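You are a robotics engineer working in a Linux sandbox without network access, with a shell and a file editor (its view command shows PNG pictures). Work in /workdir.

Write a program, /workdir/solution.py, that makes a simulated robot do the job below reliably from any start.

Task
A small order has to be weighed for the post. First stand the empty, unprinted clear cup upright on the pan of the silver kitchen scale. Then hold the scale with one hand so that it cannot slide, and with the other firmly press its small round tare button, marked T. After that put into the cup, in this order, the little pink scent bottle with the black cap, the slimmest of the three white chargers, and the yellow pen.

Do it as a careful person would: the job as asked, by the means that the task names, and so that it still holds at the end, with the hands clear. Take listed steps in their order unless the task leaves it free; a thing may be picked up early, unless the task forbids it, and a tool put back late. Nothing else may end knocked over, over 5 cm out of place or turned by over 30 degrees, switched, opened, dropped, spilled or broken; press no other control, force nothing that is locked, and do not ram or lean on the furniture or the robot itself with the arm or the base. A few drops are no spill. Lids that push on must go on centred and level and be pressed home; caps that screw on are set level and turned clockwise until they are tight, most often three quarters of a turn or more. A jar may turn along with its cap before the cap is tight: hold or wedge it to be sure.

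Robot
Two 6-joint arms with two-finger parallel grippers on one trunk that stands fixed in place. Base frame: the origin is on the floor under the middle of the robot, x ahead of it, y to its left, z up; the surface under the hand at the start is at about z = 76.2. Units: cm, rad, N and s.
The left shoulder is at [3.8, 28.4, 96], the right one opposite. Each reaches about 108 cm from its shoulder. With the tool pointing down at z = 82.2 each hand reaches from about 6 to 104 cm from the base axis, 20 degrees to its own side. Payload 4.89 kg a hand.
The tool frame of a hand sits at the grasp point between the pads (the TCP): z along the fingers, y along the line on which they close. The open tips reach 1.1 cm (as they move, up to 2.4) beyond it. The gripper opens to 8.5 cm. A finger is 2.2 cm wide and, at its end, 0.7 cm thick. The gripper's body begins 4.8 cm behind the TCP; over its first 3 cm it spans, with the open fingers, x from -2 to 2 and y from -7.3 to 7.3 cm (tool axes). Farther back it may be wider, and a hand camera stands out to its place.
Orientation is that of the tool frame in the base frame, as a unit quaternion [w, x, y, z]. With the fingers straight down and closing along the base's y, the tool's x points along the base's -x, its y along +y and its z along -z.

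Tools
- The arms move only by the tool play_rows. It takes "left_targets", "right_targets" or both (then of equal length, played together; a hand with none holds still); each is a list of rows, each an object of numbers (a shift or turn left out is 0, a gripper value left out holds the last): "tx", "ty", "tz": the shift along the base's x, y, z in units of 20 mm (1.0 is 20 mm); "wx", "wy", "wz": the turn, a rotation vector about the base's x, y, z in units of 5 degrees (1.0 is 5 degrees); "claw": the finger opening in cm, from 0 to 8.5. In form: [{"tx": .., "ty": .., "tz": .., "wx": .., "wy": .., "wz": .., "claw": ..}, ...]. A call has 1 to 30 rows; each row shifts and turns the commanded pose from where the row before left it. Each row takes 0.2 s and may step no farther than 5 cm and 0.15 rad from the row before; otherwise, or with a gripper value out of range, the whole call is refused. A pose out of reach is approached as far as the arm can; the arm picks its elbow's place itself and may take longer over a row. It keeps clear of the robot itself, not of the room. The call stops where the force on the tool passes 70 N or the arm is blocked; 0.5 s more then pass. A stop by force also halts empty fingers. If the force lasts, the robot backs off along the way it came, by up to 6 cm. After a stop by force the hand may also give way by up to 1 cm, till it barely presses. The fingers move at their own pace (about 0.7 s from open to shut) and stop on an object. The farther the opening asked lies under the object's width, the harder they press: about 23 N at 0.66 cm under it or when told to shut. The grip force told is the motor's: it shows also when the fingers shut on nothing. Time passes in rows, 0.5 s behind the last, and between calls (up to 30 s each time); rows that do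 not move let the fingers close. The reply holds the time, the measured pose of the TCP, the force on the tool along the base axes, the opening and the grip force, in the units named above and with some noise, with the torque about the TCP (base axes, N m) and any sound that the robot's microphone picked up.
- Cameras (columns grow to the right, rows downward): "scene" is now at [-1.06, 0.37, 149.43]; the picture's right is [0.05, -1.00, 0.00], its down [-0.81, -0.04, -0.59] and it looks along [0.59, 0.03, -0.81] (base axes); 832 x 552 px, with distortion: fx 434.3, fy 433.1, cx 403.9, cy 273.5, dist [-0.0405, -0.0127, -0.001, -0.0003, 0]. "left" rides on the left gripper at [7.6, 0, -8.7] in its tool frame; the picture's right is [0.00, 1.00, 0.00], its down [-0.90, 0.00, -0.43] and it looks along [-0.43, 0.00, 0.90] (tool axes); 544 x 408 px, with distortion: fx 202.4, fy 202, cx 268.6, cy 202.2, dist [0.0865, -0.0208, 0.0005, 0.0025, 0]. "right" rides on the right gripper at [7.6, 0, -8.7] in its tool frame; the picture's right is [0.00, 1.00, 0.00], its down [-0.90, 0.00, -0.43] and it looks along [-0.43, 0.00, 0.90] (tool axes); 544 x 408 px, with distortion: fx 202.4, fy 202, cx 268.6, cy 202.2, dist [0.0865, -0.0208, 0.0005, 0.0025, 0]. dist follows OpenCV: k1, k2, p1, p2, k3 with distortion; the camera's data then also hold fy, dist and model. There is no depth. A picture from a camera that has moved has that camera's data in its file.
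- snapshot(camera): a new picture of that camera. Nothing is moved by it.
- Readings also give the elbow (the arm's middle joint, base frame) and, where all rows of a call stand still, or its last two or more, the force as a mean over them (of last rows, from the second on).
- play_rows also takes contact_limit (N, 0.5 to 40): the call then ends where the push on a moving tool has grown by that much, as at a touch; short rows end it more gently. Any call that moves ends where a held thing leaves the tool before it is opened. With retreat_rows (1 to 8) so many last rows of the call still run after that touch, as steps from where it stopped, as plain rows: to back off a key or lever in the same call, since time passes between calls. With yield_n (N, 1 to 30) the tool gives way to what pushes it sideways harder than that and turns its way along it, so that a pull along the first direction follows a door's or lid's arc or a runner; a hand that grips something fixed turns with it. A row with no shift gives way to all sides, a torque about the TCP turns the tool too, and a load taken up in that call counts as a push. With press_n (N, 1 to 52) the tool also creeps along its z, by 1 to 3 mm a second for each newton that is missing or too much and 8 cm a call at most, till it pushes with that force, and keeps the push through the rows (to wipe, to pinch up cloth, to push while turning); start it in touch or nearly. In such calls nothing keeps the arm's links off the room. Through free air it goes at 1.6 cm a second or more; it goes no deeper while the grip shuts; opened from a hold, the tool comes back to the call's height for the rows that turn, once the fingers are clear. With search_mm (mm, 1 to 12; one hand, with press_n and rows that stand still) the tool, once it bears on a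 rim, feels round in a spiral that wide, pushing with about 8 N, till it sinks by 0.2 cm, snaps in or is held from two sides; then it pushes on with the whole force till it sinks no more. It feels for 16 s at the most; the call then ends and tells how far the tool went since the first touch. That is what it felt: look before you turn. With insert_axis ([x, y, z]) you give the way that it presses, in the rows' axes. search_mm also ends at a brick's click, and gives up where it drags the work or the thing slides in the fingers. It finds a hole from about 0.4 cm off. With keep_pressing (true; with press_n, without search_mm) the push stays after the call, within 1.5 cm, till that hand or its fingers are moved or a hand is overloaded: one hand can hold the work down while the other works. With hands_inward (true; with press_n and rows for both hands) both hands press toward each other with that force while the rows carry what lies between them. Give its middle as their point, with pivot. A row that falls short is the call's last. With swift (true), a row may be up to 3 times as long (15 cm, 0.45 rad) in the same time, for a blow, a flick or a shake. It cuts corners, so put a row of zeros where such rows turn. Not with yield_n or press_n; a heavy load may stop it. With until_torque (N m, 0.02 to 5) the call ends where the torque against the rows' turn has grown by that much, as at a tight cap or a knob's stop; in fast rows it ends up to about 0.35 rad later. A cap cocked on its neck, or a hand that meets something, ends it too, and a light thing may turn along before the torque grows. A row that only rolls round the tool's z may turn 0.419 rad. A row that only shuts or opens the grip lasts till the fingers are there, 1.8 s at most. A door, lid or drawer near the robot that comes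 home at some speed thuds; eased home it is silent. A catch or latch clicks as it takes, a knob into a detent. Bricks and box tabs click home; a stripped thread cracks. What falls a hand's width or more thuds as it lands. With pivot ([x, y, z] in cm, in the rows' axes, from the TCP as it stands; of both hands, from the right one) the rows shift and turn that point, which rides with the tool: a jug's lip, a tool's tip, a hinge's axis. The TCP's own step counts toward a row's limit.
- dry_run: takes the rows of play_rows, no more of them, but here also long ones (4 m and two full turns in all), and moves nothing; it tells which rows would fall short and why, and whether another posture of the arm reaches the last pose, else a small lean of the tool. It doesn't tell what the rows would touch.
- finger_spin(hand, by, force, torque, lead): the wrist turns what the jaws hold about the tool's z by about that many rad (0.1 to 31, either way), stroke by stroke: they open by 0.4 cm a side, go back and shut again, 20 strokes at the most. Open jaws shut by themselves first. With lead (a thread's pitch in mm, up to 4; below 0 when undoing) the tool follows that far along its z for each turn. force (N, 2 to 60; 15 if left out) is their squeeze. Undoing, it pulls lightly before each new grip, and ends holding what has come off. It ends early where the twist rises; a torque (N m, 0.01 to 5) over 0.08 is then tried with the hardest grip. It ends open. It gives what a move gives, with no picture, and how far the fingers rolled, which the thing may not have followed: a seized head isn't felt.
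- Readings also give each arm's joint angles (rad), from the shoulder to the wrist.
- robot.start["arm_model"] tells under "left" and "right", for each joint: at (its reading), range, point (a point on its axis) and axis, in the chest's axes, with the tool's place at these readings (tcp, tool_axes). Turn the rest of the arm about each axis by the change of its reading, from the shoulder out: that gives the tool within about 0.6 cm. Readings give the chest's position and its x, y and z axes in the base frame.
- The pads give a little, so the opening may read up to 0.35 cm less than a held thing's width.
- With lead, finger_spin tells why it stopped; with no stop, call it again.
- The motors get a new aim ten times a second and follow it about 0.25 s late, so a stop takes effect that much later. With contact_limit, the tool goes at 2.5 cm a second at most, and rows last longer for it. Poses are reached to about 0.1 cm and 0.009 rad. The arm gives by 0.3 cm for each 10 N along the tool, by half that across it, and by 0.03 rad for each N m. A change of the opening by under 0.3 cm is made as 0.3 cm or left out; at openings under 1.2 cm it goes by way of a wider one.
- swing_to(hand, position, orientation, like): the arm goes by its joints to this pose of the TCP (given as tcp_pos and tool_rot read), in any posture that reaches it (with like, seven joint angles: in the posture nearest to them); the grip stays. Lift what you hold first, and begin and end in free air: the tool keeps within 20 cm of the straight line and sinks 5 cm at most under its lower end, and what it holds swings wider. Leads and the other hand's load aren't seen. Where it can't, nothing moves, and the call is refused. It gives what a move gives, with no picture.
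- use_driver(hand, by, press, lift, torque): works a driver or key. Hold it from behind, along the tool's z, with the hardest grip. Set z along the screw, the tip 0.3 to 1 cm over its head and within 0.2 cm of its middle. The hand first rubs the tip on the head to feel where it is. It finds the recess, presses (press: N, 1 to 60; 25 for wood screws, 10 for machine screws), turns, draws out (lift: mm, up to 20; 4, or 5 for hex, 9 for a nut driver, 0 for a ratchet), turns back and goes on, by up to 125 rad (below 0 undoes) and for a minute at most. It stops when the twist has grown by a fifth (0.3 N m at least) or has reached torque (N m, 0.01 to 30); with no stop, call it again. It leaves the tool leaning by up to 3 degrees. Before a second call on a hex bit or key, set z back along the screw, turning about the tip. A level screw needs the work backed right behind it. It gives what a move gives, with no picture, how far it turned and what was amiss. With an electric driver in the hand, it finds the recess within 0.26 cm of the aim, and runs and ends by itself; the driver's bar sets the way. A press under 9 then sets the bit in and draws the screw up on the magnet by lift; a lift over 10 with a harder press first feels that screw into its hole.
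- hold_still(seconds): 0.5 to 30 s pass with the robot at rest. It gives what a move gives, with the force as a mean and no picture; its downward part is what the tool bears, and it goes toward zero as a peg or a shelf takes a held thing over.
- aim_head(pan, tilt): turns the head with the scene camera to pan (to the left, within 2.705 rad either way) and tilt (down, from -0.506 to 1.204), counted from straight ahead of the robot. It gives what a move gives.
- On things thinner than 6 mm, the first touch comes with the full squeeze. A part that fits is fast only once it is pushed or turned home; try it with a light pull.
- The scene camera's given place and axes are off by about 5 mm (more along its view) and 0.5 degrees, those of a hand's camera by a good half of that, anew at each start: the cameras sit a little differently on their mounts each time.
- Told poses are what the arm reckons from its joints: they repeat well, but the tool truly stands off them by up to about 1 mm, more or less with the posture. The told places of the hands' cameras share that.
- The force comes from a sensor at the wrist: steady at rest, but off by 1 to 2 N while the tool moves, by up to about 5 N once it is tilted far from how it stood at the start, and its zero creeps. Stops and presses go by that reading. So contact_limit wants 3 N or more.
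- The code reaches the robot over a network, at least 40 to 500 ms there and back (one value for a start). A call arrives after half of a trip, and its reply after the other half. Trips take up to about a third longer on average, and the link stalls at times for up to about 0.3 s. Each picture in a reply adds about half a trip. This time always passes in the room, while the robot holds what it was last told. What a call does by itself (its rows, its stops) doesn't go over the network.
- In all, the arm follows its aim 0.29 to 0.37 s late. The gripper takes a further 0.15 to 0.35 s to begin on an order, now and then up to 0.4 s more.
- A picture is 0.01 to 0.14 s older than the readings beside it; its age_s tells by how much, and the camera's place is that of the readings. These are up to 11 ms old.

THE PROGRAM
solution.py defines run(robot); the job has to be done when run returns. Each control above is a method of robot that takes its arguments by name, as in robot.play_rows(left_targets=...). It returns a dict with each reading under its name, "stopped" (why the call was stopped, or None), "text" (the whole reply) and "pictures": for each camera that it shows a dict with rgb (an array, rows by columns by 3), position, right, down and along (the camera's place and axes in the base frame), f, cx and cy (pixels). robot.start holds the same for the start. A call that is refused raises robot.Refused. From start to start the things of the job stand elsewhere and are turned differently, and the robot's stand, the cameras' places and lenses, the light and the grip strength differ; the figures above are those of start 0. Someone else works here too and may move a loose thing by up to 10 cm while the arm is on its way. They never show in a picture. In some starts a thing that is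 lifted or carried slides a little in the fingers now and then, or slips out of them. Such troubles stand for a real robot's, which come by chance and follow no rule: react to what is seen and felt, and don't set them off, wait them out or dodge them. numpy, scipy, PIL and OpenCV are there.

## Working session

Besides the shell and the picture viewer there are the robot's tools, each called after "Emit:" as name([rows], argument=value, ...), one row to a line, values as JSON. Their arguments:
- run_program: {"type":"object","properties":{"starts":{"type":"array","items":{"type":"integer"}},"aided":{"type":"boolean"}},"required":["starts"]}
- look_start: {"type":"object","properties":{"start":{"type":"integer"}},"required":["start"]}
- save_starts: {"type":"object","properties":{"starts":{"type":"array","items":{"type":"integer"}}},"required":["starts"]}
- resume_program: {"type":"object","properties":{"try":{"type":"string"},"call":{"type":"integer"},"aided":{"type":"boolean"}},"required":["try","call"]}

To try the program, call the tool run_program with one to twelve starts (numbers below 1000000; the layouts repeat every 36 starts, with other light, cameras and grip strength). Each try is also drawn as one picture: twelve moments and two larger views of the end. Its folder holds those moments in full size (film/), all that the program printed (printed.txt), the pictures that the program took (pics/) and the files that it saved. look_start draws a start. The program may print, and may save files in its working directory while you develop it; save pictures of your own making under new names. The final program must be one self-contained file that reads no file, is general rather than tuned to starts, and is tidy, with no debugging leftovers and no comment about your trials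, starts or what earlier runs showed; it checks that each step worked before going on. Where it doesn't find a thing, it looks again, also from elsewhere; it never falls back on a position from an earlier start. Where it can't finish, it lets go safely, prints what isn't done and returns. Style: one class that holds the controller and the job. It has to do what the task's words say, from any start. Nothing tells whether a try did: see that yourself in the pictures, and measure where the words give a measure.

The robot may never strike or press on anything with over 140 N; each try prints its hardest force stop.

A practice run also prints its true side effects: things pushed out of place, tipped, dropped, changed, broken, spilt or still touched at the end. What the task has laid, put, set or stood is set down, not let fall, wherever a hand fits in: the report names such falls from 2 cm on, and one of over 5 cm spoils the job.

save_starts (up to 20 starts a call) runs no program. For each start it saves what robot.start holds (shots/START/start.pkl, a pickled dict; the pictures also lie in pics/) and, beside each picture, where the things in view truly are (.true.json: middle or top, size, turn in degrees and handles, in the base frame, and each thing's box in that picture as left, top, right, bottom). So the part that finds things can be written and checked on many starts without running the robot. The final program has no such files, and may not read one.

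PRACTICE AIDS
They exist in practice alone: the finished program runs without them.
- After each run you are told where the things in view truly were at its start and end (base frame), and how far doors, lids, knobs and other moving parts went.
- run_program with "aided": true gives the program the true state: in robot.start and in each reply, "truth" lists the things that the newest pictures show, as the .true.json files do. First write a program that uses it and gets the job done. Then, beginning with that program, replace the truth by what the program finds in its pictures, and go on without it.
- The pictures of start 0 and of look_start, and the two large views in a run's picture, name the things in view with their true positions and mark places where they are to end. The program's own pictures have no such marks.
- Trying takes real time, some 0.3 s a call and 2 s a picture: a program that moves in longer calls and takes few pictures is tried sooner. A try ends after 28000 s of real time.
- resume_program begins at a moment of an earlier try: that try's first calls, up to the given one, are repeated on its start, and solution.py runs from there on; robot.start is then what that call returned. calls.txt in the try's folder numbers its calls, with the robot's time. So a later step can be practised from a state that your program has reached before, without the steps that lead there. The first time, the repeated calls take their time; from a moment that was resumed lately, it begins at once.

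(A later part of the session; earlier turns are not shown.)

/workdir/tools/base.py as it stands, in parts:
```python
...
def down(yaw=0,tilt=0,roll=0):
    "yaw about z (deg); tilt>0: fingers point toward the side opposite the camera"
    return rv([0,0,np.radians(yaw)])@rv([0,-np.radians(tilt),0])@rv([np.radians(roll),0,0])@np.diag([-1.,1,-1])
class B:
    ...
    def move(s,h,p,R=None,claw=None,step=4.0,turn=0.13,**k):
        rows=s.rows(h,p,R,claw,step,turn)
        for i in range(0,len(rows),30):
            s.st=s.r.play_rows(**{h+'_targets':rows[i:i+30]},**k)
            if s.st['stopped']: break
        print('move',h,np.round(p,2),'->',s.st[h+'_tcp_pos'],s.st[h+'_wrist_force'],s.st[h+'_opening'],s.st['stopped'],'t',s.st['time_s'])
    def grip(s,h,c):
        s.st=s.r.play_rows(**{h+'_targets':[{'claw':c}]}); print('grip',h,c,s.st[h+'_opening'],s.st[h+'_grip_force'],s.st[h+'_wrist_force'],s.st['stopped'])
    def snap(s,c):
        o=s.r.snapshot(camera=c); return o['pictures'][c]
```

Emit:
run_program(starts=[0], aided=true)

```text
start 0: the program ran to its end; ended at 30 s after 27 calls; force stops 0; side effects: none; picture: runs/003_start0/film.png
truly, at the start (base frame, cm): plain clear cup middle [41.7, -31.1, 82.9], turned 120.0 degrees; kitchen scale pan top [29.3, -12.1, 78.0], turned 171.0 degrees; kitchen scale middle [29.6, -10.3, 77.1], turned 171.0 degrees; kitchen scale tare button middle [25.6, -0.9, 78.1], slid to -0.0 (shut 0.0, open 0.2); pink scent bottle middle [83.4, 37.2, 79.2], turned -90.0 degrees; slim white charger middle [59.7, 29.1, 79.6], turned 180.0 degrees; yellow pen middle [92.5, 29.9, 84.4], turned -91.0 degrees; small white charger middle [59.3, 20.4, 80.5], turned 80.0 degrees; long coiled cable middle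 [58.5, 20.0, 80.0], turned -90.0 degrees; spray button middle [80.7, 32.0, 98.0], slid to -0.0 (shut 0.0, open 0.6); narrow coiled cable middle [53.7, 22.5, 78.4], turned 90.0 degrees; gum packet middle [52.6, -17.9, 76.9], turned -93.0 degrees; gum packet middle [55.5, -17.9, 76.9], turned -92.0 degrees; big white charger middle [66.5, 25.8, 81.2], turned -149.0 degrees; gum packet middle [58.4, -17.9, 76.9], turned -97.0 degrees; flat white case middle [54.4, 22.8, 77.3], turned -90.0 degrees
truly, at the end (base frame, cm): plain clear cup middle [41.7, -31.1, 82.9], turned 120.0 degrees; kitchen scale pan top [29.3, -12.1, 78.0], turned 171.0 degrees; kitchen scale middle [29.6, -10.3, 77.1], turned 171.0 degrees; kitchen scale tare button middle [25.6, -0.9, 78.1], slid to -0.0 (shut 0.0, open 0.2); pink scent bottle middle [83.4, 37.2, 79.2], turned -90.0 degrees; slim white charger middle [59.7, 29.1, 79.6], turned 180.0 degrees; yellow pen middle [92.5, 29.9, 84.4], turned -91.0 degrees; spray button middle [80.7, 32.0, 98.0], slid to -0.0 (shut 0.0, open 0.6); big mostly teal gum bag middle [65.1, 44.1, 82.5], turned -90.0 degrees; big white charger middle [66.5, 25.8, 81.2], turned -149.0 degrees; black mouse middle [57.2, 35.1, 78.0], turned -87.0 degrees; short coiled cable middle [67.7, 27.2, 79.2], turned -50.0 degrees; small white charger middle [59.3, 20.4, 80.5], turned 80.0 degrees; purple power bank middle [64.8, 27.2, 77.6], turned -90.0 degrees; long coiled cable middle [58.5, 20.0, 80.0], turned -90.0 degrees; magenta basket middle [62.7, 21.4, 79.9], turned -90.0 degrees
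truly, parts that move: kitchen scale tare button slides from 0 (shut) to 2 (open) mm: -0 at the start, -0 to -0 on the way, -0 at the end; spray button slides from 0 (shut) to 6 (open) mm: -0 at the start, -0 to -0 on the way, -0 at the end
_grip_force: 0.1
left_joint angles: [0.01, 0.129, 0.0, 1.593, 1.721, 1.569, 0.01]
left_elbow: [11.4, 41.19, 138.2]
right_tcp_pos: [52.46, -19.94, 112.81]
right_tool_rot: [0.001, 0.001, 1.0, 0.0]
right_wrist_force: [-0.5, -0.4, -0.7]
right_torque: [0.06, -0.07, 0.01]
right_opening: 8.53
right_grip_force: 0.1
right_joint angles: [0.18, 0.01, 0.0, 1.599, 1.613, 1.571, 0.182]
right_elbow: [6.32, -41.19, 138.5]
left joints allow a turn about the tool's z of: [2.967, -2.967]
chest position: [0.01, 0.01, 95.99]
chest axes: [[1.0, 0.0, 0.0], [0.0, 1.0, 0.0], [0.0, 0.0, 1.0]]
head pan, tilt: [0.049, 0.939]
dict_keys(['stopped', 'text', 'time_s', 'left_tcp_pos', 'left_tool_rot', 'left_wrist_force', 'left_torque', 'left_opening', 'left_grip_force', 'left_joint angles', 'left_elbow', 'right_tcp_pos', 'right_tool_rot', 'right_wrist_force', 'right_torque', 'right_opening', 'right_grip_force', 'right_joint angles', 'right_elbow', "left joints allow a turn about the tool's z of", 'chest position', 'chest axes', 'head pan, tilt', 'truth', 'pictures']) dict_keys([])
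dict_keys(['stopped', 'text', 'taken', 'truth', 'pictures']) taken
move left [60 28 95] -> [59.95, 28.02, 94.99] [-1.9, -0.7, 0.9] 8.53 None t 3.5
move left [ 60  28 108] -> [60.02, 28.05, 107.95] [-0.5, 0.8, 0.0] 8.53 None t 5.4
move left [ 74  38 106] -> [74.01, 38.07, 106.07] [0.1, 1.2, -0.4] 8.53 None t 7.3
move left [ 76  50 104] -> [75.97, 49.86, 103.93] [-0.6, 0.5, 0.1] 8.53 None t 9.8
move left [ 80  48 106] -> [80.05, 48.02, 106.03] [-0.8, 1.6, -0.8] 8.53 None t 12.3
move left [ 82  32 110] -> [82.01, 31.99, 110.06] [-0.6, -0.5, -0.5] 8.53 None t 16.0
move left [ 82  18 106] -> [82.02, 18.05, 106.09] [0.9, 0.7, 0.4] 8.53 None t 18.5
move left [ 70  20 106] -> [69.94, 19.9, 105.92] [2.5, 1.4, -1.0] 8.53 None t 21.1
move left [ 60  35 106] -> [60.07, 35.03, 106.05] [-0.7, -0.2, 0.2] 8.53 None t 23.6
move right [ 36 -12 100] -> [36.0, -12.01, 99.97] [0.4, -0.5, -0.9] 8.53 None t 25.7
move right [ 46 -31 104] -> [46.04, -30.99, 103.95] [1.0, -0.1, -0.6] 8.53 None t 28.0
dict_keys(['stopped', 'text', 'left hand would fall short', 'truth', 'pictures']) left hand would fall short: row 3 (row 3: joint 3 at its end (1 is at the shoulder); short by 16.7 cm and 0.0 rad; no clear posture reaches the last pose from here)
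dict_keys(['stopped', 'text', 'every row is in reach', 'truth', 'pictures']) every row is in reach
dict_keys(['stopped', 'text', 'every row is in reach', 'truth', 'pictures']) every row is in reach
```

```bash
cd /workdir; ls runs/003_start0 runs/003_start0/pics; cat runs/003_start0/calls.txt | head -8; head -c 600 runs/003_start0/printed.txt; cat > tools/mont.py <<'E'
import cv2,numpy as np,sys,os
# mont.py out cols scale files...
out,cols,k=sys.argv[1],int(sys.argv[2]),float(sys.argv[3])
ims=[]
for f in sys.argv[4:]:
    im=cv2.imread(f); im=cv2.resize(im,None,fx=k,fy=k,interpolation=cv2.INTER_CUBIC if k>1 else cv2.INTER_AREA)
    cv2.putText(im,os.path.basename(f)[:-4],(5,18),0,0.6,(0,255,0),2); ims.append(im)
H=max(i.shape[0] for i in ims);W=max(i.shape[1] for i in ims)
ims=[cv2.copyMakeBorder(i,0,H-i.shape[0],0,W-i.shape[1],0) for i in ims]
while len(ims)%cols: ims.append(np.zeros_like(ims[0]))
cv2.imwrite(out,np.vstack([np.hstack(ims[i:i+cols]) for i in range(0,len(ims),cols)]))
E
python3 tools/mont.py view/a.png 3 1.1 $(ls runs/003_start0/pics/*left.png | tail -8) 
```

```text
runs/003_start0:
calls.txt
film
film.png
pics
printed.txt
solution.py

runs/003_start0/pics:
000_left.json
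000_left.png
000_right.json
000_right.png
000_scene.json
000_scene.png
002_left.json
002_left.png
004_left.json
004_left.png
008_left.json
008_left.png
010_left.json
010_left.png
013_left.json
013_left.png
015_left.json
015_left.png
018_left.json
018_left.png
020_left.json
020_left.png
024_right.json
024_right.png
026_right.json
026_right.png
032_scene.json
032_scene.png
1 1.6 s play_rows
2 1.8 s snapshot
3 3.5 s play_rows
4 3.7 s snapshot
5 5.4 s play_rows
6 7.3 s play_rows
7 7.4 s snapshot
8 9.8 s play_rows
move left [ 60  28 108] -> [60.01, 27.96, 108.01] [-0.9, 0.4, 0.5] 8.53 None t 1.6
time_s: 1.6
left_tcp_pos: [60.01, 27.96, 108.01]
left_tool_rot: [-0.001, 0.0, 1.0, -0.001]
left_wrist_force: [-0.9, 0.4, 0.5]
left_torque: [-0.05, -0.14, 0.0]
left_opening: 8.53
left_grip_force: 0.1
left_joint angles: [0.01, 0.129, 0.0, 1.593, 1.721, 1.569, 0.01]
left_elbow: [11.4, 41.19, 138.2]
right_tcp_pos: [52.46, -19.94, 112.81]
right_tool_rot: [0.001, 0.001, 1.0, 0.0]
right_wrist_force: [-0.5, -0.4, -0.7]
right_torque: [0.06, -0.07, 0.01]
right_opening: 8.53
right_grip_force: 0.1
right_joint angles: [0.18,
```

View /workdir/view/a.png

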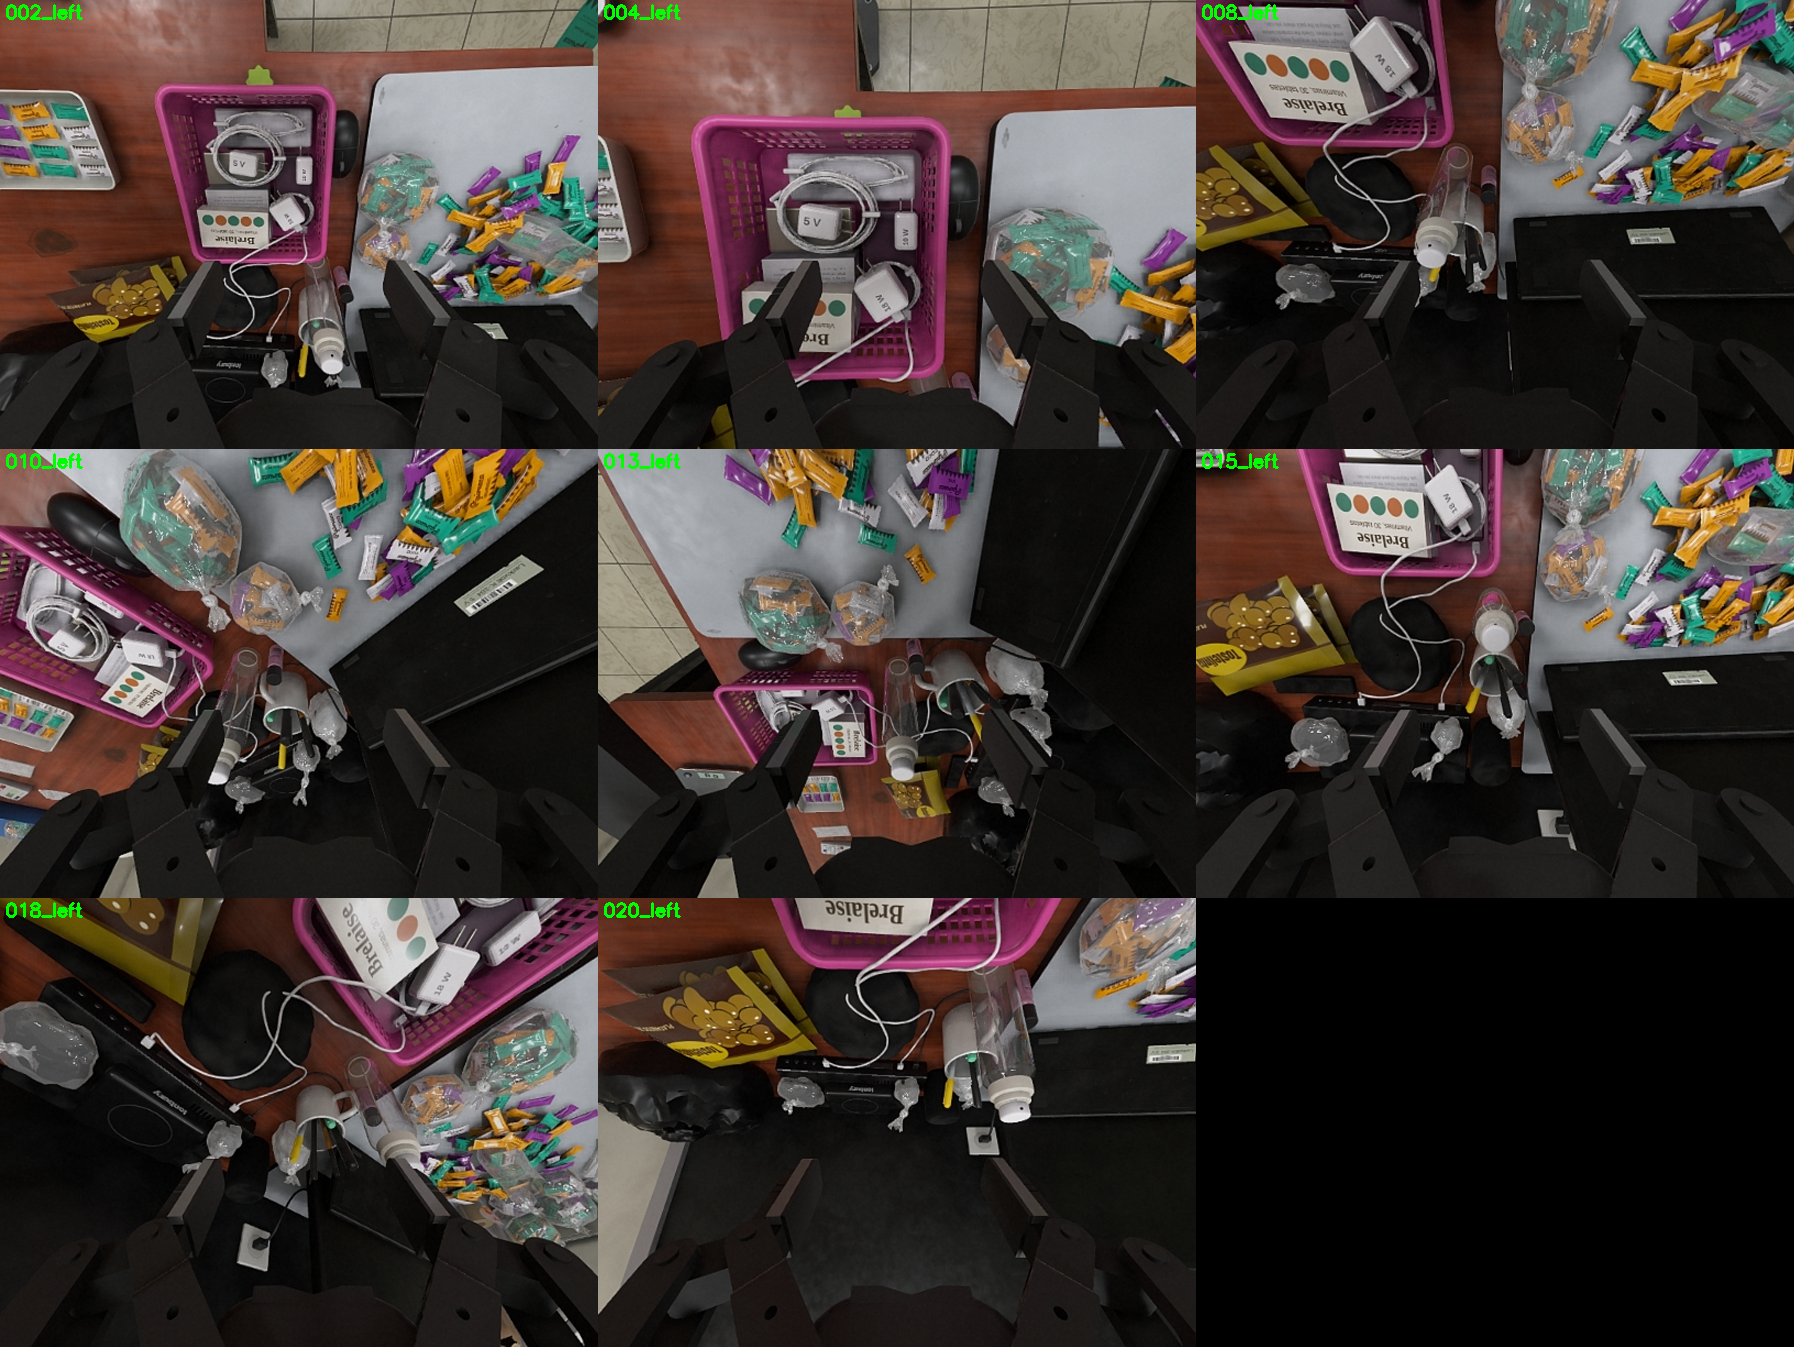

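```bash
cd /workdir; cat > tools/cam.py <<'E'
import numpy as np,cv2,json
def load(f):
    f=f[:-4] if f.endswith('.png') else f
    p=json.load(open(f+'.json'))
    for k in ('position','right','down','along','dist'): p[k]=np.array(p[k],float)
    p['rgb']=cv2.imread(f+'.png')[:,:,::-1].copy(); return p
def proj(p,X):
    X=np.asarray(X,float); d=X-p['position']; z=d@p['along']; x=d@p['right']/z; y=d@p['down']/z
    k1,k2,p1,p2,k3=p['dist']; r=x*x+y*y; g=1+k1*r+k2*r*r+k3*r**3
    return np.stack([p['f']*(x*g+2*p1*x*y+p2*(r+2*x*x))+p['cx'],p['fy']*(y*g+p1*(r+2*y*y)+2*p2*x*y)+p['cy']],-1)
def ray(p,uv):
    K=np.array([[p['f'],0,p['cx']],[0,p['fy'],p['cy']],[0,0,1]])
    n=cv2.undistortPointsIter(np.array(uv,float).reshape(-1,1,2),K,p['dist'],None,None,(3,30,1e-9)).reshape(-1,2)
    d=n[:,:1]*p['right']+n[:,1:]*p['down']+p['along']; d/=np.linalg.norm(d,axis=1)[:,None]
    return d.reshape(np.shape(uv)[:-1]+(3,))
def onz(p,uv,z):
    d=ray(p,uv); return p['position']+d*((z-p['position'][2])/d[...,2:3])
def tri(*obs):
    A=np.zeros((3,3));b=np.zeros(3)
    for p,uv in obs:
        d=ray(p,uv);M=np.eye(3)-np.outer(d,d);A+=M;b+=M@p['position']
    X=np.linalg.solve(A,b); return X.round(2),[round(float(np.linalg.norm(proj(p,X)-uv)),1) for p,uv in obs]
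def zoom(p,cx,cy,h,k,gamma=0.7,marks=()):
    x0,y0=int(cx-h),int(cy-h)
    im=cv2.copyMakeBorder(p['rgb'][:,:,::-1],300,300,300,300,0)[y0+300:y0+300+2*h,x0+300:x0+300+2*h]
    im=(255*(im/255.)**gamma).astype(np.uint8); im=cv2.resize(im,None,fx=k,fy=k,interpolation=cv2.INTER_CUBIC)
    st=10 if h<60 else 20
    for x in range((x0//st+1)*st,x0+2*h,st):
        u=int((x-x0+.5)*k); cv2.line(im,(u,0),(u,8),(0,255,0)); cv2.putText(im,str(x),(u-12,20),0,.38,(0,255,0))
    for y in range((y0//st+1)*st,y0+2*h,st):
        u=int((y-y0+.5)*k); cv2.line(im,(0,u),(8,u),(0,255,0)); cv2.putText(im,str(y),(10,u+4),0,.38,(0,255,0))
    for X in marks:
        u,v=proj(p,X); cv2.circle(im,(int((u-x0+.5)*k),int((v-y0+.5)*k)),2,(0,0,255),-1)
    return im
E
python3 - <<'E'
import sys; sys.path.insert(0,'tools')
from cam import *
P={n:load(f'runs/003_start0/pics/{n:03d}_left') for n in (2,8,10,13,15,18,20)}
ims=[]
for n in (8,10,13,15,18,20):
    u,v=proj(P[n],[87,33,87]); ims.append(zoom(P[n],u,v,75,4,marks=[[83.4,37.2,76.2],[83.4,37.2,82.2],[80.7,32,98],[92.5,29.9,84.4]]))
cv2.imwrite('view/a.png',np.vstack([np.hstack(ims[:3]),np.hstack(ims[3:])]))
E
```

```text
(no output)
```

View /workdir/view/a.png

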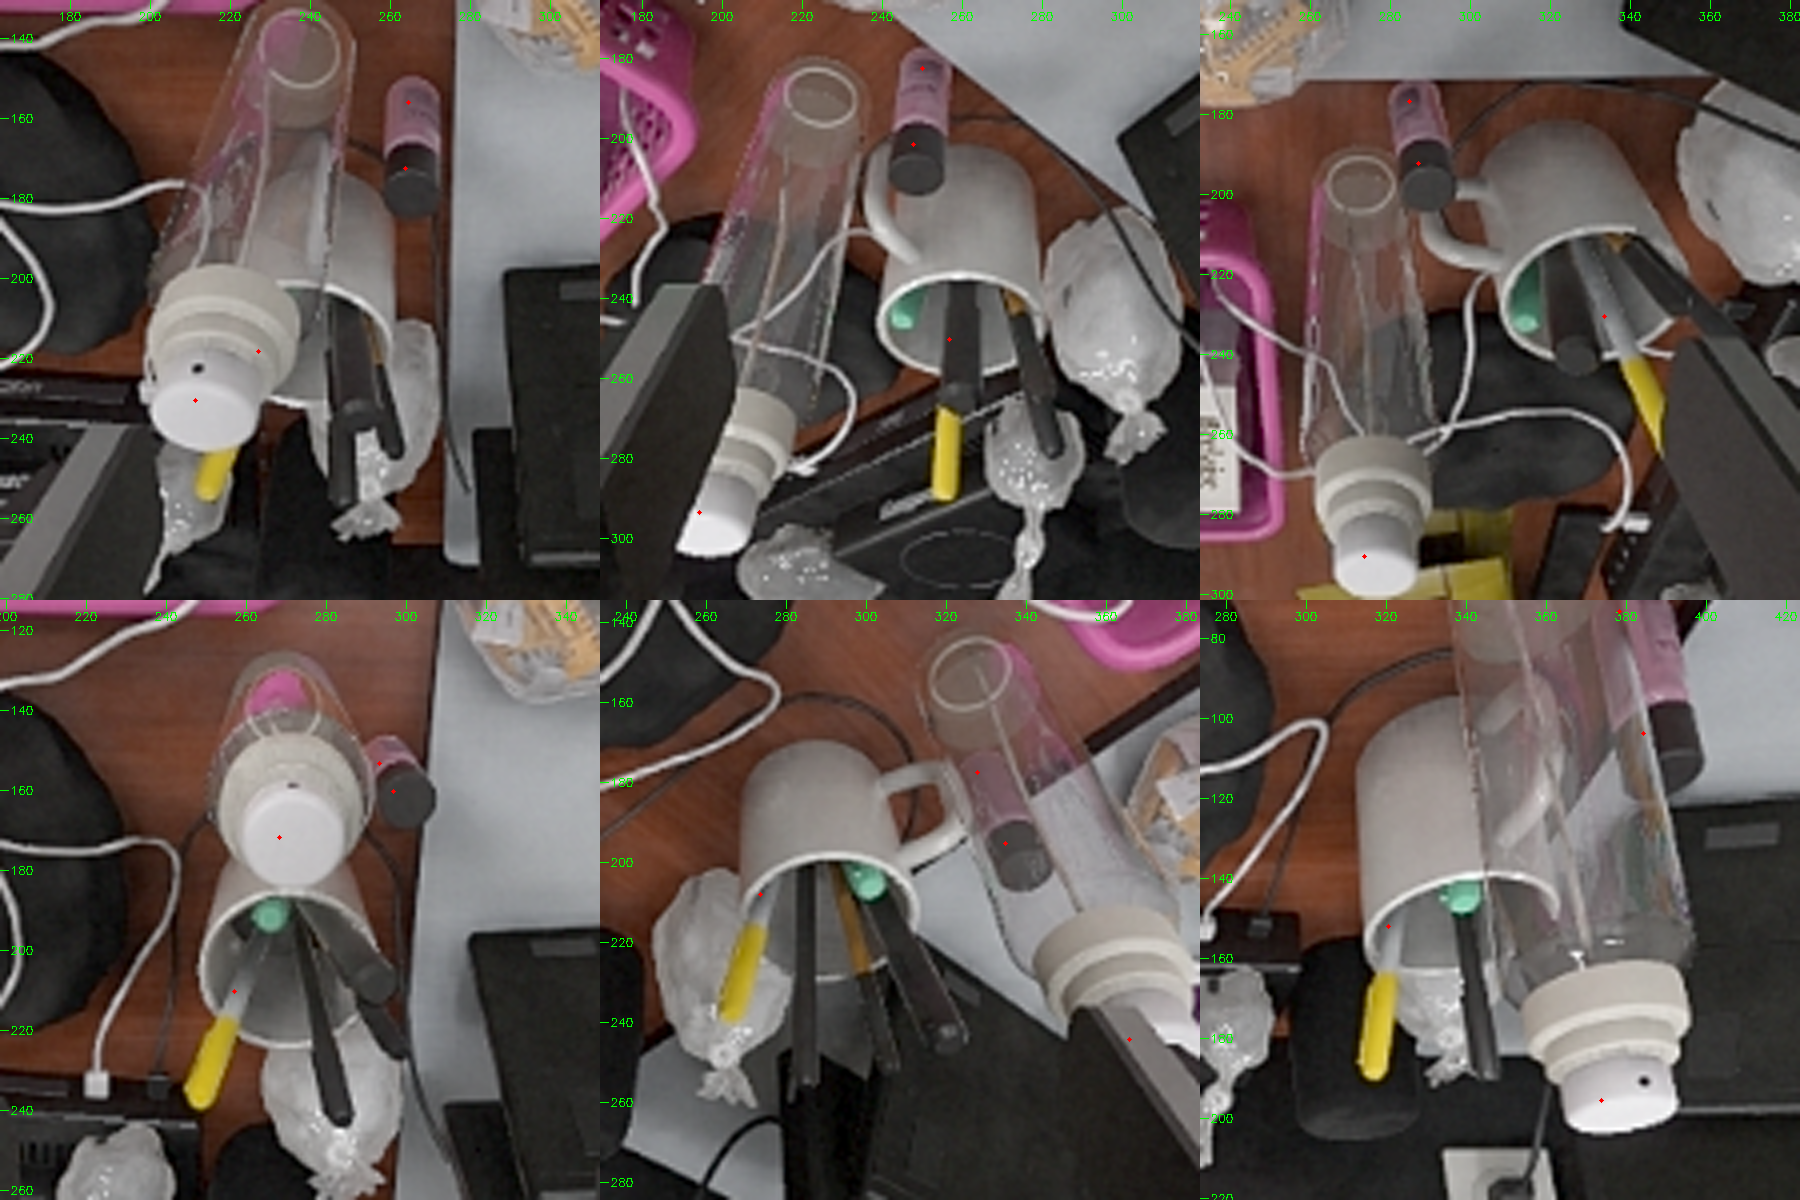

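```bash
cd /workdir; python3 - <<'E'
import sys; sys.path.insert(0,'tools')
from cam import *
P={n:load(f'runs/003_start0/pics/{n:03d}_left') for n in (2,4,8,10,13,15,18,20)}
order=(8,10,13,15,18,20)
org={}
for i,n in enumerate(order):
    u,v=proj(P[n],[87,33,87]); org[n]=(int(u-75)-(i%3)*150,int(v-75)-(i//3)*150)
def T(name,**k):
    obs=[(P[int(n[1:])],np.array([x/4-.5+org[int(n[1:])][0],y/4-.5+org[int(n[1:])][1]])) for n,(x,y) in k.items()]
    print(name,*tri(*obs))
T('captop',p8=(411,194),p10=(916,172),p13=(1428,186),p15=(408,803),p18=(1025,869),p20=(1676,764))
T('spraytop',p8=(203,417),p13=(1376,570),p15=(294,837),p20=(1620,1113))
T('spraybot',p8=(301,52),p10=(820,97),p13=(1360,185),p18=(968,675))
T('pen top',p8=(208,492),p10=(944,493),p15=(199,1097),p18=(732,1012),p20=(1374,1072))
T('pen cap low',p10=(949,410),p13=(1632,364),p15=(225,1020),p18=(751,928),p20=(1385,975))
T('blackpen1',p8=(340,497),p15=(341,1116),p18=(803,1082),p20=(1487,1072))
T('blackpen2',p8=(393,452),p10=(1053,452),p15=(397,1050),p18=(889,1066))
T('marker',p8=(355,415),p10=(961,395),p13=(1580,355),p15=(378,985),p18=(946,1032))
T('green',p10=(905,318),p13=(1525,320),p15=(270,916),p18=(871,886),p20=(1465,900))
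T('mug rim c',p10=(960,323),p15=(288,972),p18=(832,917))
T('kbd low corner',p8=(505,268),p10=(1120,140),p13=(1622,30),p15=(470,933))
def T2(name,**k):
    print(name,*tri(*[(P[int(n[1:])],np.array(uv)/1.1) for n,uv in k.items()]))
T2('kbd top corner',p8=(1523-1196,297),p10=(368,748-449),p13=(1068-598,665-449),p15=(1561-1196,738-449),p20=(1003-598,1119-898))
T2('socket',p15=(1557-1196,823-449),p18=(255,1247-898),p20=(984-598,1141-898))
T2('bag2',p2=(383,245),p8=(1539-1196,128),p10=(265,597-449),p13=(864-598,612-449),p15=(1576-1196,562-449))
T2('knot',p10=(303,785-449),p15=(1432-1196,767-449),p20=(899-598,1116-898))
E
python3 tools/mont.py view/a.png 2 1.5 runs/003_start0/pics/024_right.png runs/003_start0/pics/026_right.png;python3 tools/mont.py view/b.png 1 1.5 runs/003_start0/pics/032_scene.png
```

```text
captop [83.34 37.54 84.19] [0.6, 1.0, 2.1, 0.4, 1.3, 4.3]
spraytop [80.77 32.34 98.48] [0.6, 2.6, 2.2, 1.5]
spraybot [80.74 32.14 76.32] [0.5, 0.2, 0.8, 1.3]
pen top [93.43 28.84 91.7 ] [0.6, 1.0, 0.3, 1.3, 0.5]
pen cap low [92.83 29.47 87.2 ] [4.5, 1.4, 1.8, 2.0, 1.8]
blackpen1 [94.59 34.46 91.29] [0.9, 0.8, 0.6, 0.8]
blackpen2 [91.51 36.53 92.  ] [3.9, 10.7, 2.6, 4.6]
marker [88.23 35.51 92.08] [0.9, 0.8, 3.0, 1.2, 2.7]
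green [87.9  31.68 86.33] [1.1, 1.7, 0.7, 1.5, 1.1]
mug rim c [90.73 32.49 85.61] [0.8, 0.7, 1.4]
kbd low corner [92.23 42.29 78.64] [1.1, 1.2, 1.8, 1.1]
kbd top corner [99.61 42.45 91.38] [5.2, 1.8, 1.0, 4.3, 7.9]
socket [121.89  45.27  90.62] [3.5, 3.2, 1.7]
bag2 [74.92 44.75 79.58] [0.8, 0.6, 1.0, 3.7, 4.7]
knot [107.73  21.04  88.38] [1.9, 3.1, 0.8]
```

View /workdir/view/a.png

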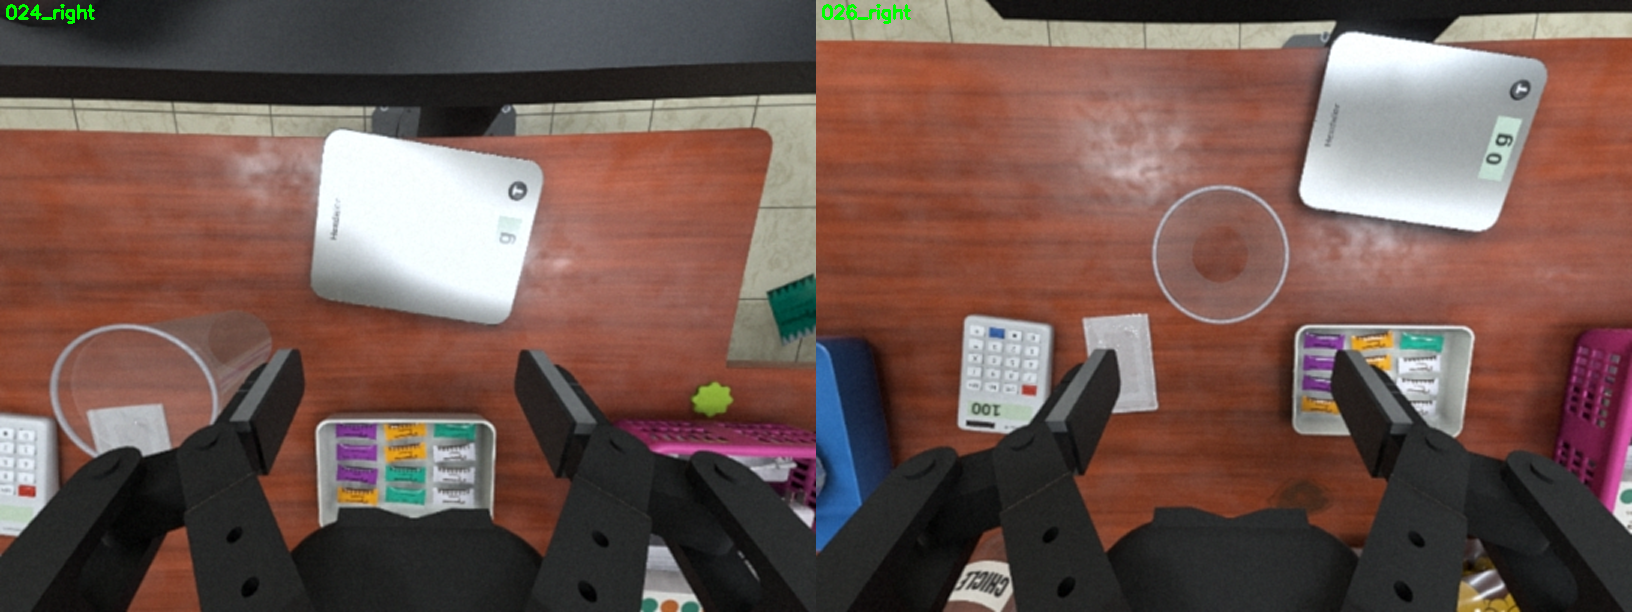

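View /workdir/view/b.png

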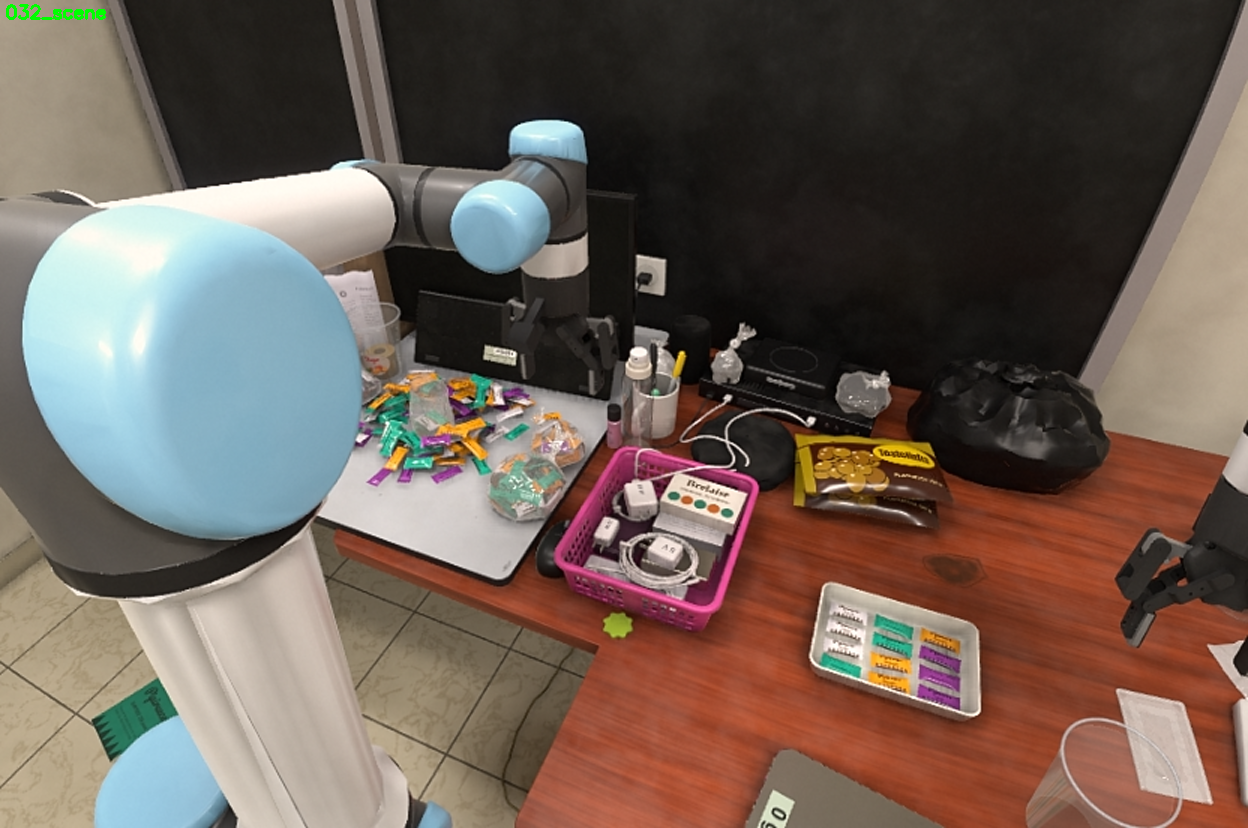

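```bash
cd /workdir; cat tools/base.py > solution.py; cat >> solution.py <<'E'
def run(robot):
    b=B(robot)
    # gripper outline seen by the other hand
    b.move('left',[50,12,102],down(90,0),claw=2.6)
    b.move('right',[50,-14,112],down(90,60)); 
    b.move('left',[50,12,102],down(0,0),claw=2.6); b.snap('right')
    b.move('left',[50,12,102],down(-90,0),claw=2.6); b.snap('right')
    b.move('left',[50,12,102],down(90,0),claw=0); b.snap('right')
    b.move('left',[50,12,102],down(90,0),claw=3.2); b.snap('right')
    b.move('left',[52,25,110],down(0,0),claw=8.5)
    # cup
    c=np.array([41.7,-31.1]); 
    b.move('right',[c[0],c[1]-4.9,100],down(0,0),claw=3.0); b.snap('right')
    b.move('right',[c[0],c[1]-4.9,88.6],down(0,0,-0),step=2); b.snap('right')
    b.grip('right',0); b.snap('right'); b.snap('scene')
    b.move('right',[c[0],c[1]-4.9,91.6],step=1); b.snap('right'); o=robot.snapshot(camera='scene'); print([t for t in o['truth'] if 'cup' in t['name']] if isinstance(o['truth'],list) else o['truth'])
    b.move('right',[29.3,-12.1-4.9,91.6],step=2); b.snap('right')
    b.move('right',[29.3,-12.1-4.9,90.2],step=0.3,contact_limit=3); print(b.st['text'][-400:]); b.snap('right')
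    b.grip('right',3.0)
    b.move('right',[29.3,-12.1-4.9,102],step=2); b.snap('right'); o=robot.snapshot(camera='scene'); print(o['truth'])
E
```

```text
(no output)
```

Emit:
run_program(starts=[0], aided=true)

```text
start 0: the program ran to its end; ended at 46 s after 29 calls; force stops 0; side effects: none; picture: runs/004_start0/film.png
truly, at the start (base frame, cm): plain clear cup middle [41.7, -31.1, 82.9], turned 120.0 degrees; kitchen scale pan top [29.3, -12.1, 78.0], turned 171.0 degrees; kitchen scale middle [29.6, -10.3, 77.1], turned 171.0 degrees; kitchen scale tare button middle [25.6, -0.9, 78.1], slid to -0.0 (shut 0.0, open 0.2); pink scent bottle middle [83.4, 37.2, 79.2], turned -90.0 degrees; slim white charger middle [59.7, 29.1, 79.6], turned 180.0 degrees; yellow pen middle [92.5, 29.9, 84.4], turned -91.0 degrees; small white charger middle [59.3, 20.4, 80.5], turned 80.0 degrees; long coiled cable middle [58.5, 20.0, 80.0], turned -90.0 degrees; spray button middle [80.7, 32.0, 98.0], slid to -0.0 (shut 0.0, open 0.6); narrow coiled cable middle [53.7, 22.5, 78.4], turned 90.0 degrees; gum packet middle [52.6, -17.9, 76.9], turned -93.0 degrees; gum packet middle [55.5, -17.9, 76.9], turned -92.0 degrees; big white charger middle [66.5, 25.8, 81.2], turned -149.0 degrees; gum packet middle [58.4, -17.9, 76.9], turned -97.0 degrees; flat white case middle [54.4, 22.8, 77.3], turned -90.0 degrees
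truly, at the end (base frame, cm): plain clear cup middle [29.2, -13.7, 84.7], turned 120.0 degrees; kitchen scale pan top [29.3, -12.1, 78.0], turned 171.0 degrees; kitchen scale middle [29.6, -10.3, 77.1], turned 171.0 degrees; kitchen scale tare button middle [25.6, -0.9, 78.1], slid to -0.0 (shut 0.0, open 0.2); pink scent bottle middle [83.4, 37.2, 79.2], turned -90.0 degrees; slim white charger middle [59.7, 29.1, 79.6], turned 180.0 degrees; yellow pen middle [92.5, 29.9, 84.4], turned -91.0 degrees; small white charger middle [59.3, 20.4, 80.5], turned 80.0 degrees; long coiled cable middle [58.5, 20.0, 80.0], turned -90.0 degrees; narrow coiled cable middle [53.7, 22.5, 78.4], turned 90.0 degrees; spray button middle [80.7, 32.0, 98.0], slid to -0.0 (shut 0.0, open 0.6); big white charger middle [66.5, 25.8, 81.2], turned -149.0 degrees; flat white case middle [54.4, 22.8, 77.3], turned -90.0 degrees; magenta basket middle [62.7, 21.4, 79.9], turned -90.0 degrees; lime plastic token middle [48.2, 22.4, 76.4], turned -90.0 degrees; silver tin middle [60.4, 17.8, 77.9], turned -90.0 degrees
truly, parts that move: kitchen scale tare button slides from 0 (shut) to 2 (open) mm: -0 at the start, -0 to -0 on the way, -0 at the end; spray button slides from 0 (shut) to 6 (open) mm: -0 at the start, -0 to -0 on the way, -0 at the end
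hand): the force on the tool changed by as much as was asked; the commanded pose now lies on the row's line, as far along as the tool got
grip right 3.0 3.01 0.1 [-0.8, -1.1, -0.4] None
move right [ 29.3 -17.  102. ] -> [29.24, -17.04, 101.98] [0.5, 0.3, -0.3] 3.01 None t 45.7
[{'name': 'plain clear cup', 'centre': [29.2, -13.7, 84.7], 'size': [10.5, 10.5, 13.4], 'yaw': 120.0, 'tilt': 0, 'foot_top_z': [78.0, 91.4]}, {'name': 'kitchen scale pan', 'top': [29.3, -12.1, 78.0], 'size': [14.6, 14.0], 'yaw': 171.0}, {'name': 'kitchen scale', 'centre': [29.6, -10.3, 77.1], 'size': [17.0, 22.0, 1.8], 'yaw': 171.0, 'tilt': 0, 'foot_top_z': [76.2, 78.0]}, {'name': 'kitchen scale tare button', 'centre': [25.6, -0.9, 78.1], 'handles': [[25.6, -0.9, 78.3]], 'moves': 'slides', 'axis': [0.0, 0.0, -1.0], 'now': -0.0, 'shut_open': [0.0, 0.2]}, {'name': 'pink scent bottle', 'centre': [83.4, 37.2, 79.2], 'size': [2.5, 2.5, 6.0], 'yaw': -90.0, 'tilt': 0, 'foot_top_z': [76.2, 82.2]}, {'name': 'slim white charger', 'centre': [59.7, 29.1, 79.6], 'size': [6.0, 2.6, 2.0], 'yaw': 180.0, 'tilt': 0, 'foot_top_z': [78.6, 80.6]}, {'name': 'yellow pen', 'centre': [92.5, 29.9, 84.4], 'size': [1.1, 1.1, 15.5], 'yaw': -91.0, 'tilt': 13, 'foot_top_z': [76.7, 92.1]}, {'name': 'small white charger', 'centre': [59.3, 20.4, 80.5], 'size': [5.8, 3.4, 2.6], 'yaw': 80.0, 'tilt': 0, 'foot_top_z': [79.2, 81.8]}, {'name': 'long coiled cable', 'centre': [58.5, 20.0, 80.0], 'size': [11.8, 9.2, 1.8], 'yaw': -90.0, 'tilt': 3, 'foot_top_z': [78.8, 81.3]}, {'name': 'narrow coiled cable', 'centre': [53.7, 22.5, 78.4], 'size': [13.9, 3.4, 0.9], 'yaw': 90.0, 'tilt': 0, 'foot_top_z': [78.0, 78.9]}, {'name': 'spray button', 'centre': [80.7, 32.0, 98.0], 'moves': 'slides', 'axis': [0.0, 0.0, -1.0], 'now': -0.0, 'shut_open': [0.0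, 0.6]}, {'name': 'big white charger', 'centre': [66.5, 25.8, 81.2], 'size': [6.6, 4.4, 3.0], 'yaw': -149.0, 'tilt': 0, 'foot_top_z': [79.7, 82.8]}, {'name': 'flat white case', 'centre': [54.4, 22.8, 77.3], 'size': [15.0, 5.6, 1.4], 'yaw': -90.0, 'tilt': 0, 'foot_top_z': [76.6, 78.0]}, {'name': 'magenta basket', 'centre': [62.7, 21.4, 79.9], 'size': [22.6, 26.4, 7.4], 'yaw': -90.0, 'tilt': 0, 'foot_top_z': [76.2, 83.6]}, {'name': 'lime plastic token', 'centre': [48.2, 22.4, 76.4], 'size': [4.2, 4.2, 0.4], 'yaw': -90.0, 'tilt': 0, 'foot_top_z': [76.2, 76.6]}, {'name': 'silver tin', 'centre': [60.4, 17.8, 77.9], 'size': [10.0, 5.5, 2.6], 'yaw': -90.0, 'tilt': 0, 'foot_top_z': [76.6, 79.2]}]
```

```bash
cd /workdir; R=runs/004_start0; cut -c1-260 $R/printed.txt | tail -22; ls $R/pics/*.png | xargs -n1 basename | tr '\n' ' '; python3 tools/mont.py view/a.png 4 0.85 $(ls $R/pics/*right.png | tail -11); python3 - <<'E'
import cv2,glob,numpy as np
fs=sorted(glob.glob('/workdir/runs/004_start0/pics/*scene.png'))[1:]
cv2.imwrite('/workdir/view/b.png',np.hstack([cv2.resize(cv2.imread(f)[130:450,380:720],None,fx=1.6,fy=1.6) for f in fs]))
E
```

```text
move left [ 50  12 102] -> [49.95, 12.06, 102.04] [-0.4, 0.8, 0.0] 2.57 None t 10.7
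move left [ 50  12 102] -> [49.96, 12.06, 102.03] [-0.7, 0.3, -0.4] 2.57 None t 14.4
move left [ 50  12 102] -> [49.96, 12.08, 101.99] [-0.7, 0.1, 0.7] 0.0 None t 20.5
move left [ 50  12 102] -> [49.95, 11.96, 102.11] [-0.9, 0.8, 0.5] 3.19 None t 22.5
move left [ 52  25 110] -> [52.07, 25.01, 110.0] [-0.6, -0.6, -0.3] 8.53 None t 26.2
move right [ 41.7 -36.  100. ] -> [41.66, -36.0, 100.05] [-0.4, -0.4, -0.1] 3.04 None t 29.9
move right [ 41.7 -36.   88.6] -> [41.71, -36.02, 88.57] [0.2, -0.4, 0.4] 3.04 None t 32.4
grip right 0 0.84 22.3 [-0.7, 0.0, 5.3] None
move right [ 41.7 -36.   91.6] -> [41.64, -36.02, 91.4] [0.6, 0.2, -0.7] 0.59 None t 36.2
[{'name': 'plain clear cup', 'centre': [41.6, -31.8, 85.3], 'size': [10.5, 10.5, 13.4], 'yaw': 121.0, 'tilt': 6, 'foot_top_z': [77.8, 92.7]}]
move right [ 29.3 -17.   91.6] -> [29.29, -16.93, 91.64] [-0.4, -0.5, -0.6] 0.59 None t 40.0
move right [ 29.3 -17.   90.2] -> [29.37, -16.96, 91.14] [-0.5, -0.9, -0.1] 0.59 stopped in row 4 (right hand): the force on the tool changed by as much as was asked; the commanded pose now lies on the row's line, as far along as the tool got t 41.7
0.408]
right_elbow: [-4.6, -45.91, 136.99]
right joints allow a turn about the tool's z of: [2.618, -3.316]
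chest position: [-0.0, 0.01, 95.99]
chest axes: [[1.0, 0.0, 0.0], [0.0, 1.0, 0.0], [0.0, 0.0, 1.0]]
head pan, tilt: [0.049, 0.939]
stopped in row 4 (right hand): the force on the tool changed by as much as was asked; the commanded pose now lies on the row's line, as far along as the tool got
grip right 3.0 3.01 0.1 [-0.8, -1.1, -0.4] None
move right [ 29.3 -17.  102. ] -> [29.24, -17.04, 101.98] [0.5, 0.3, -0.3] 3.01 None t 45.7
[{'name': 'plain clear cup', 'centre': [29.2, -13.7, 84.7], 'size': [10.5, 10.5, 13.4], 'yaw': 120.0, 'tilt': 0, 'foot_top_z': [78.0, 91.4]}, {'name': 'kitchen scale pan', 'top': [29.3, -12.1, 78.0], 'size': [14.6, 14.0], 'yaw': 171.0}, {'name': 'kitchen scale
000_left.png 000_right.png 000_scene.png 005_right.png 008_right.png 011_right.png 013_right.png 017_right.png 020_right.png 022_right.png 023_scene.png 025_right.png 026_scene.png 028_right.png 031_right.png 034_right.png 035_scene.png 
```

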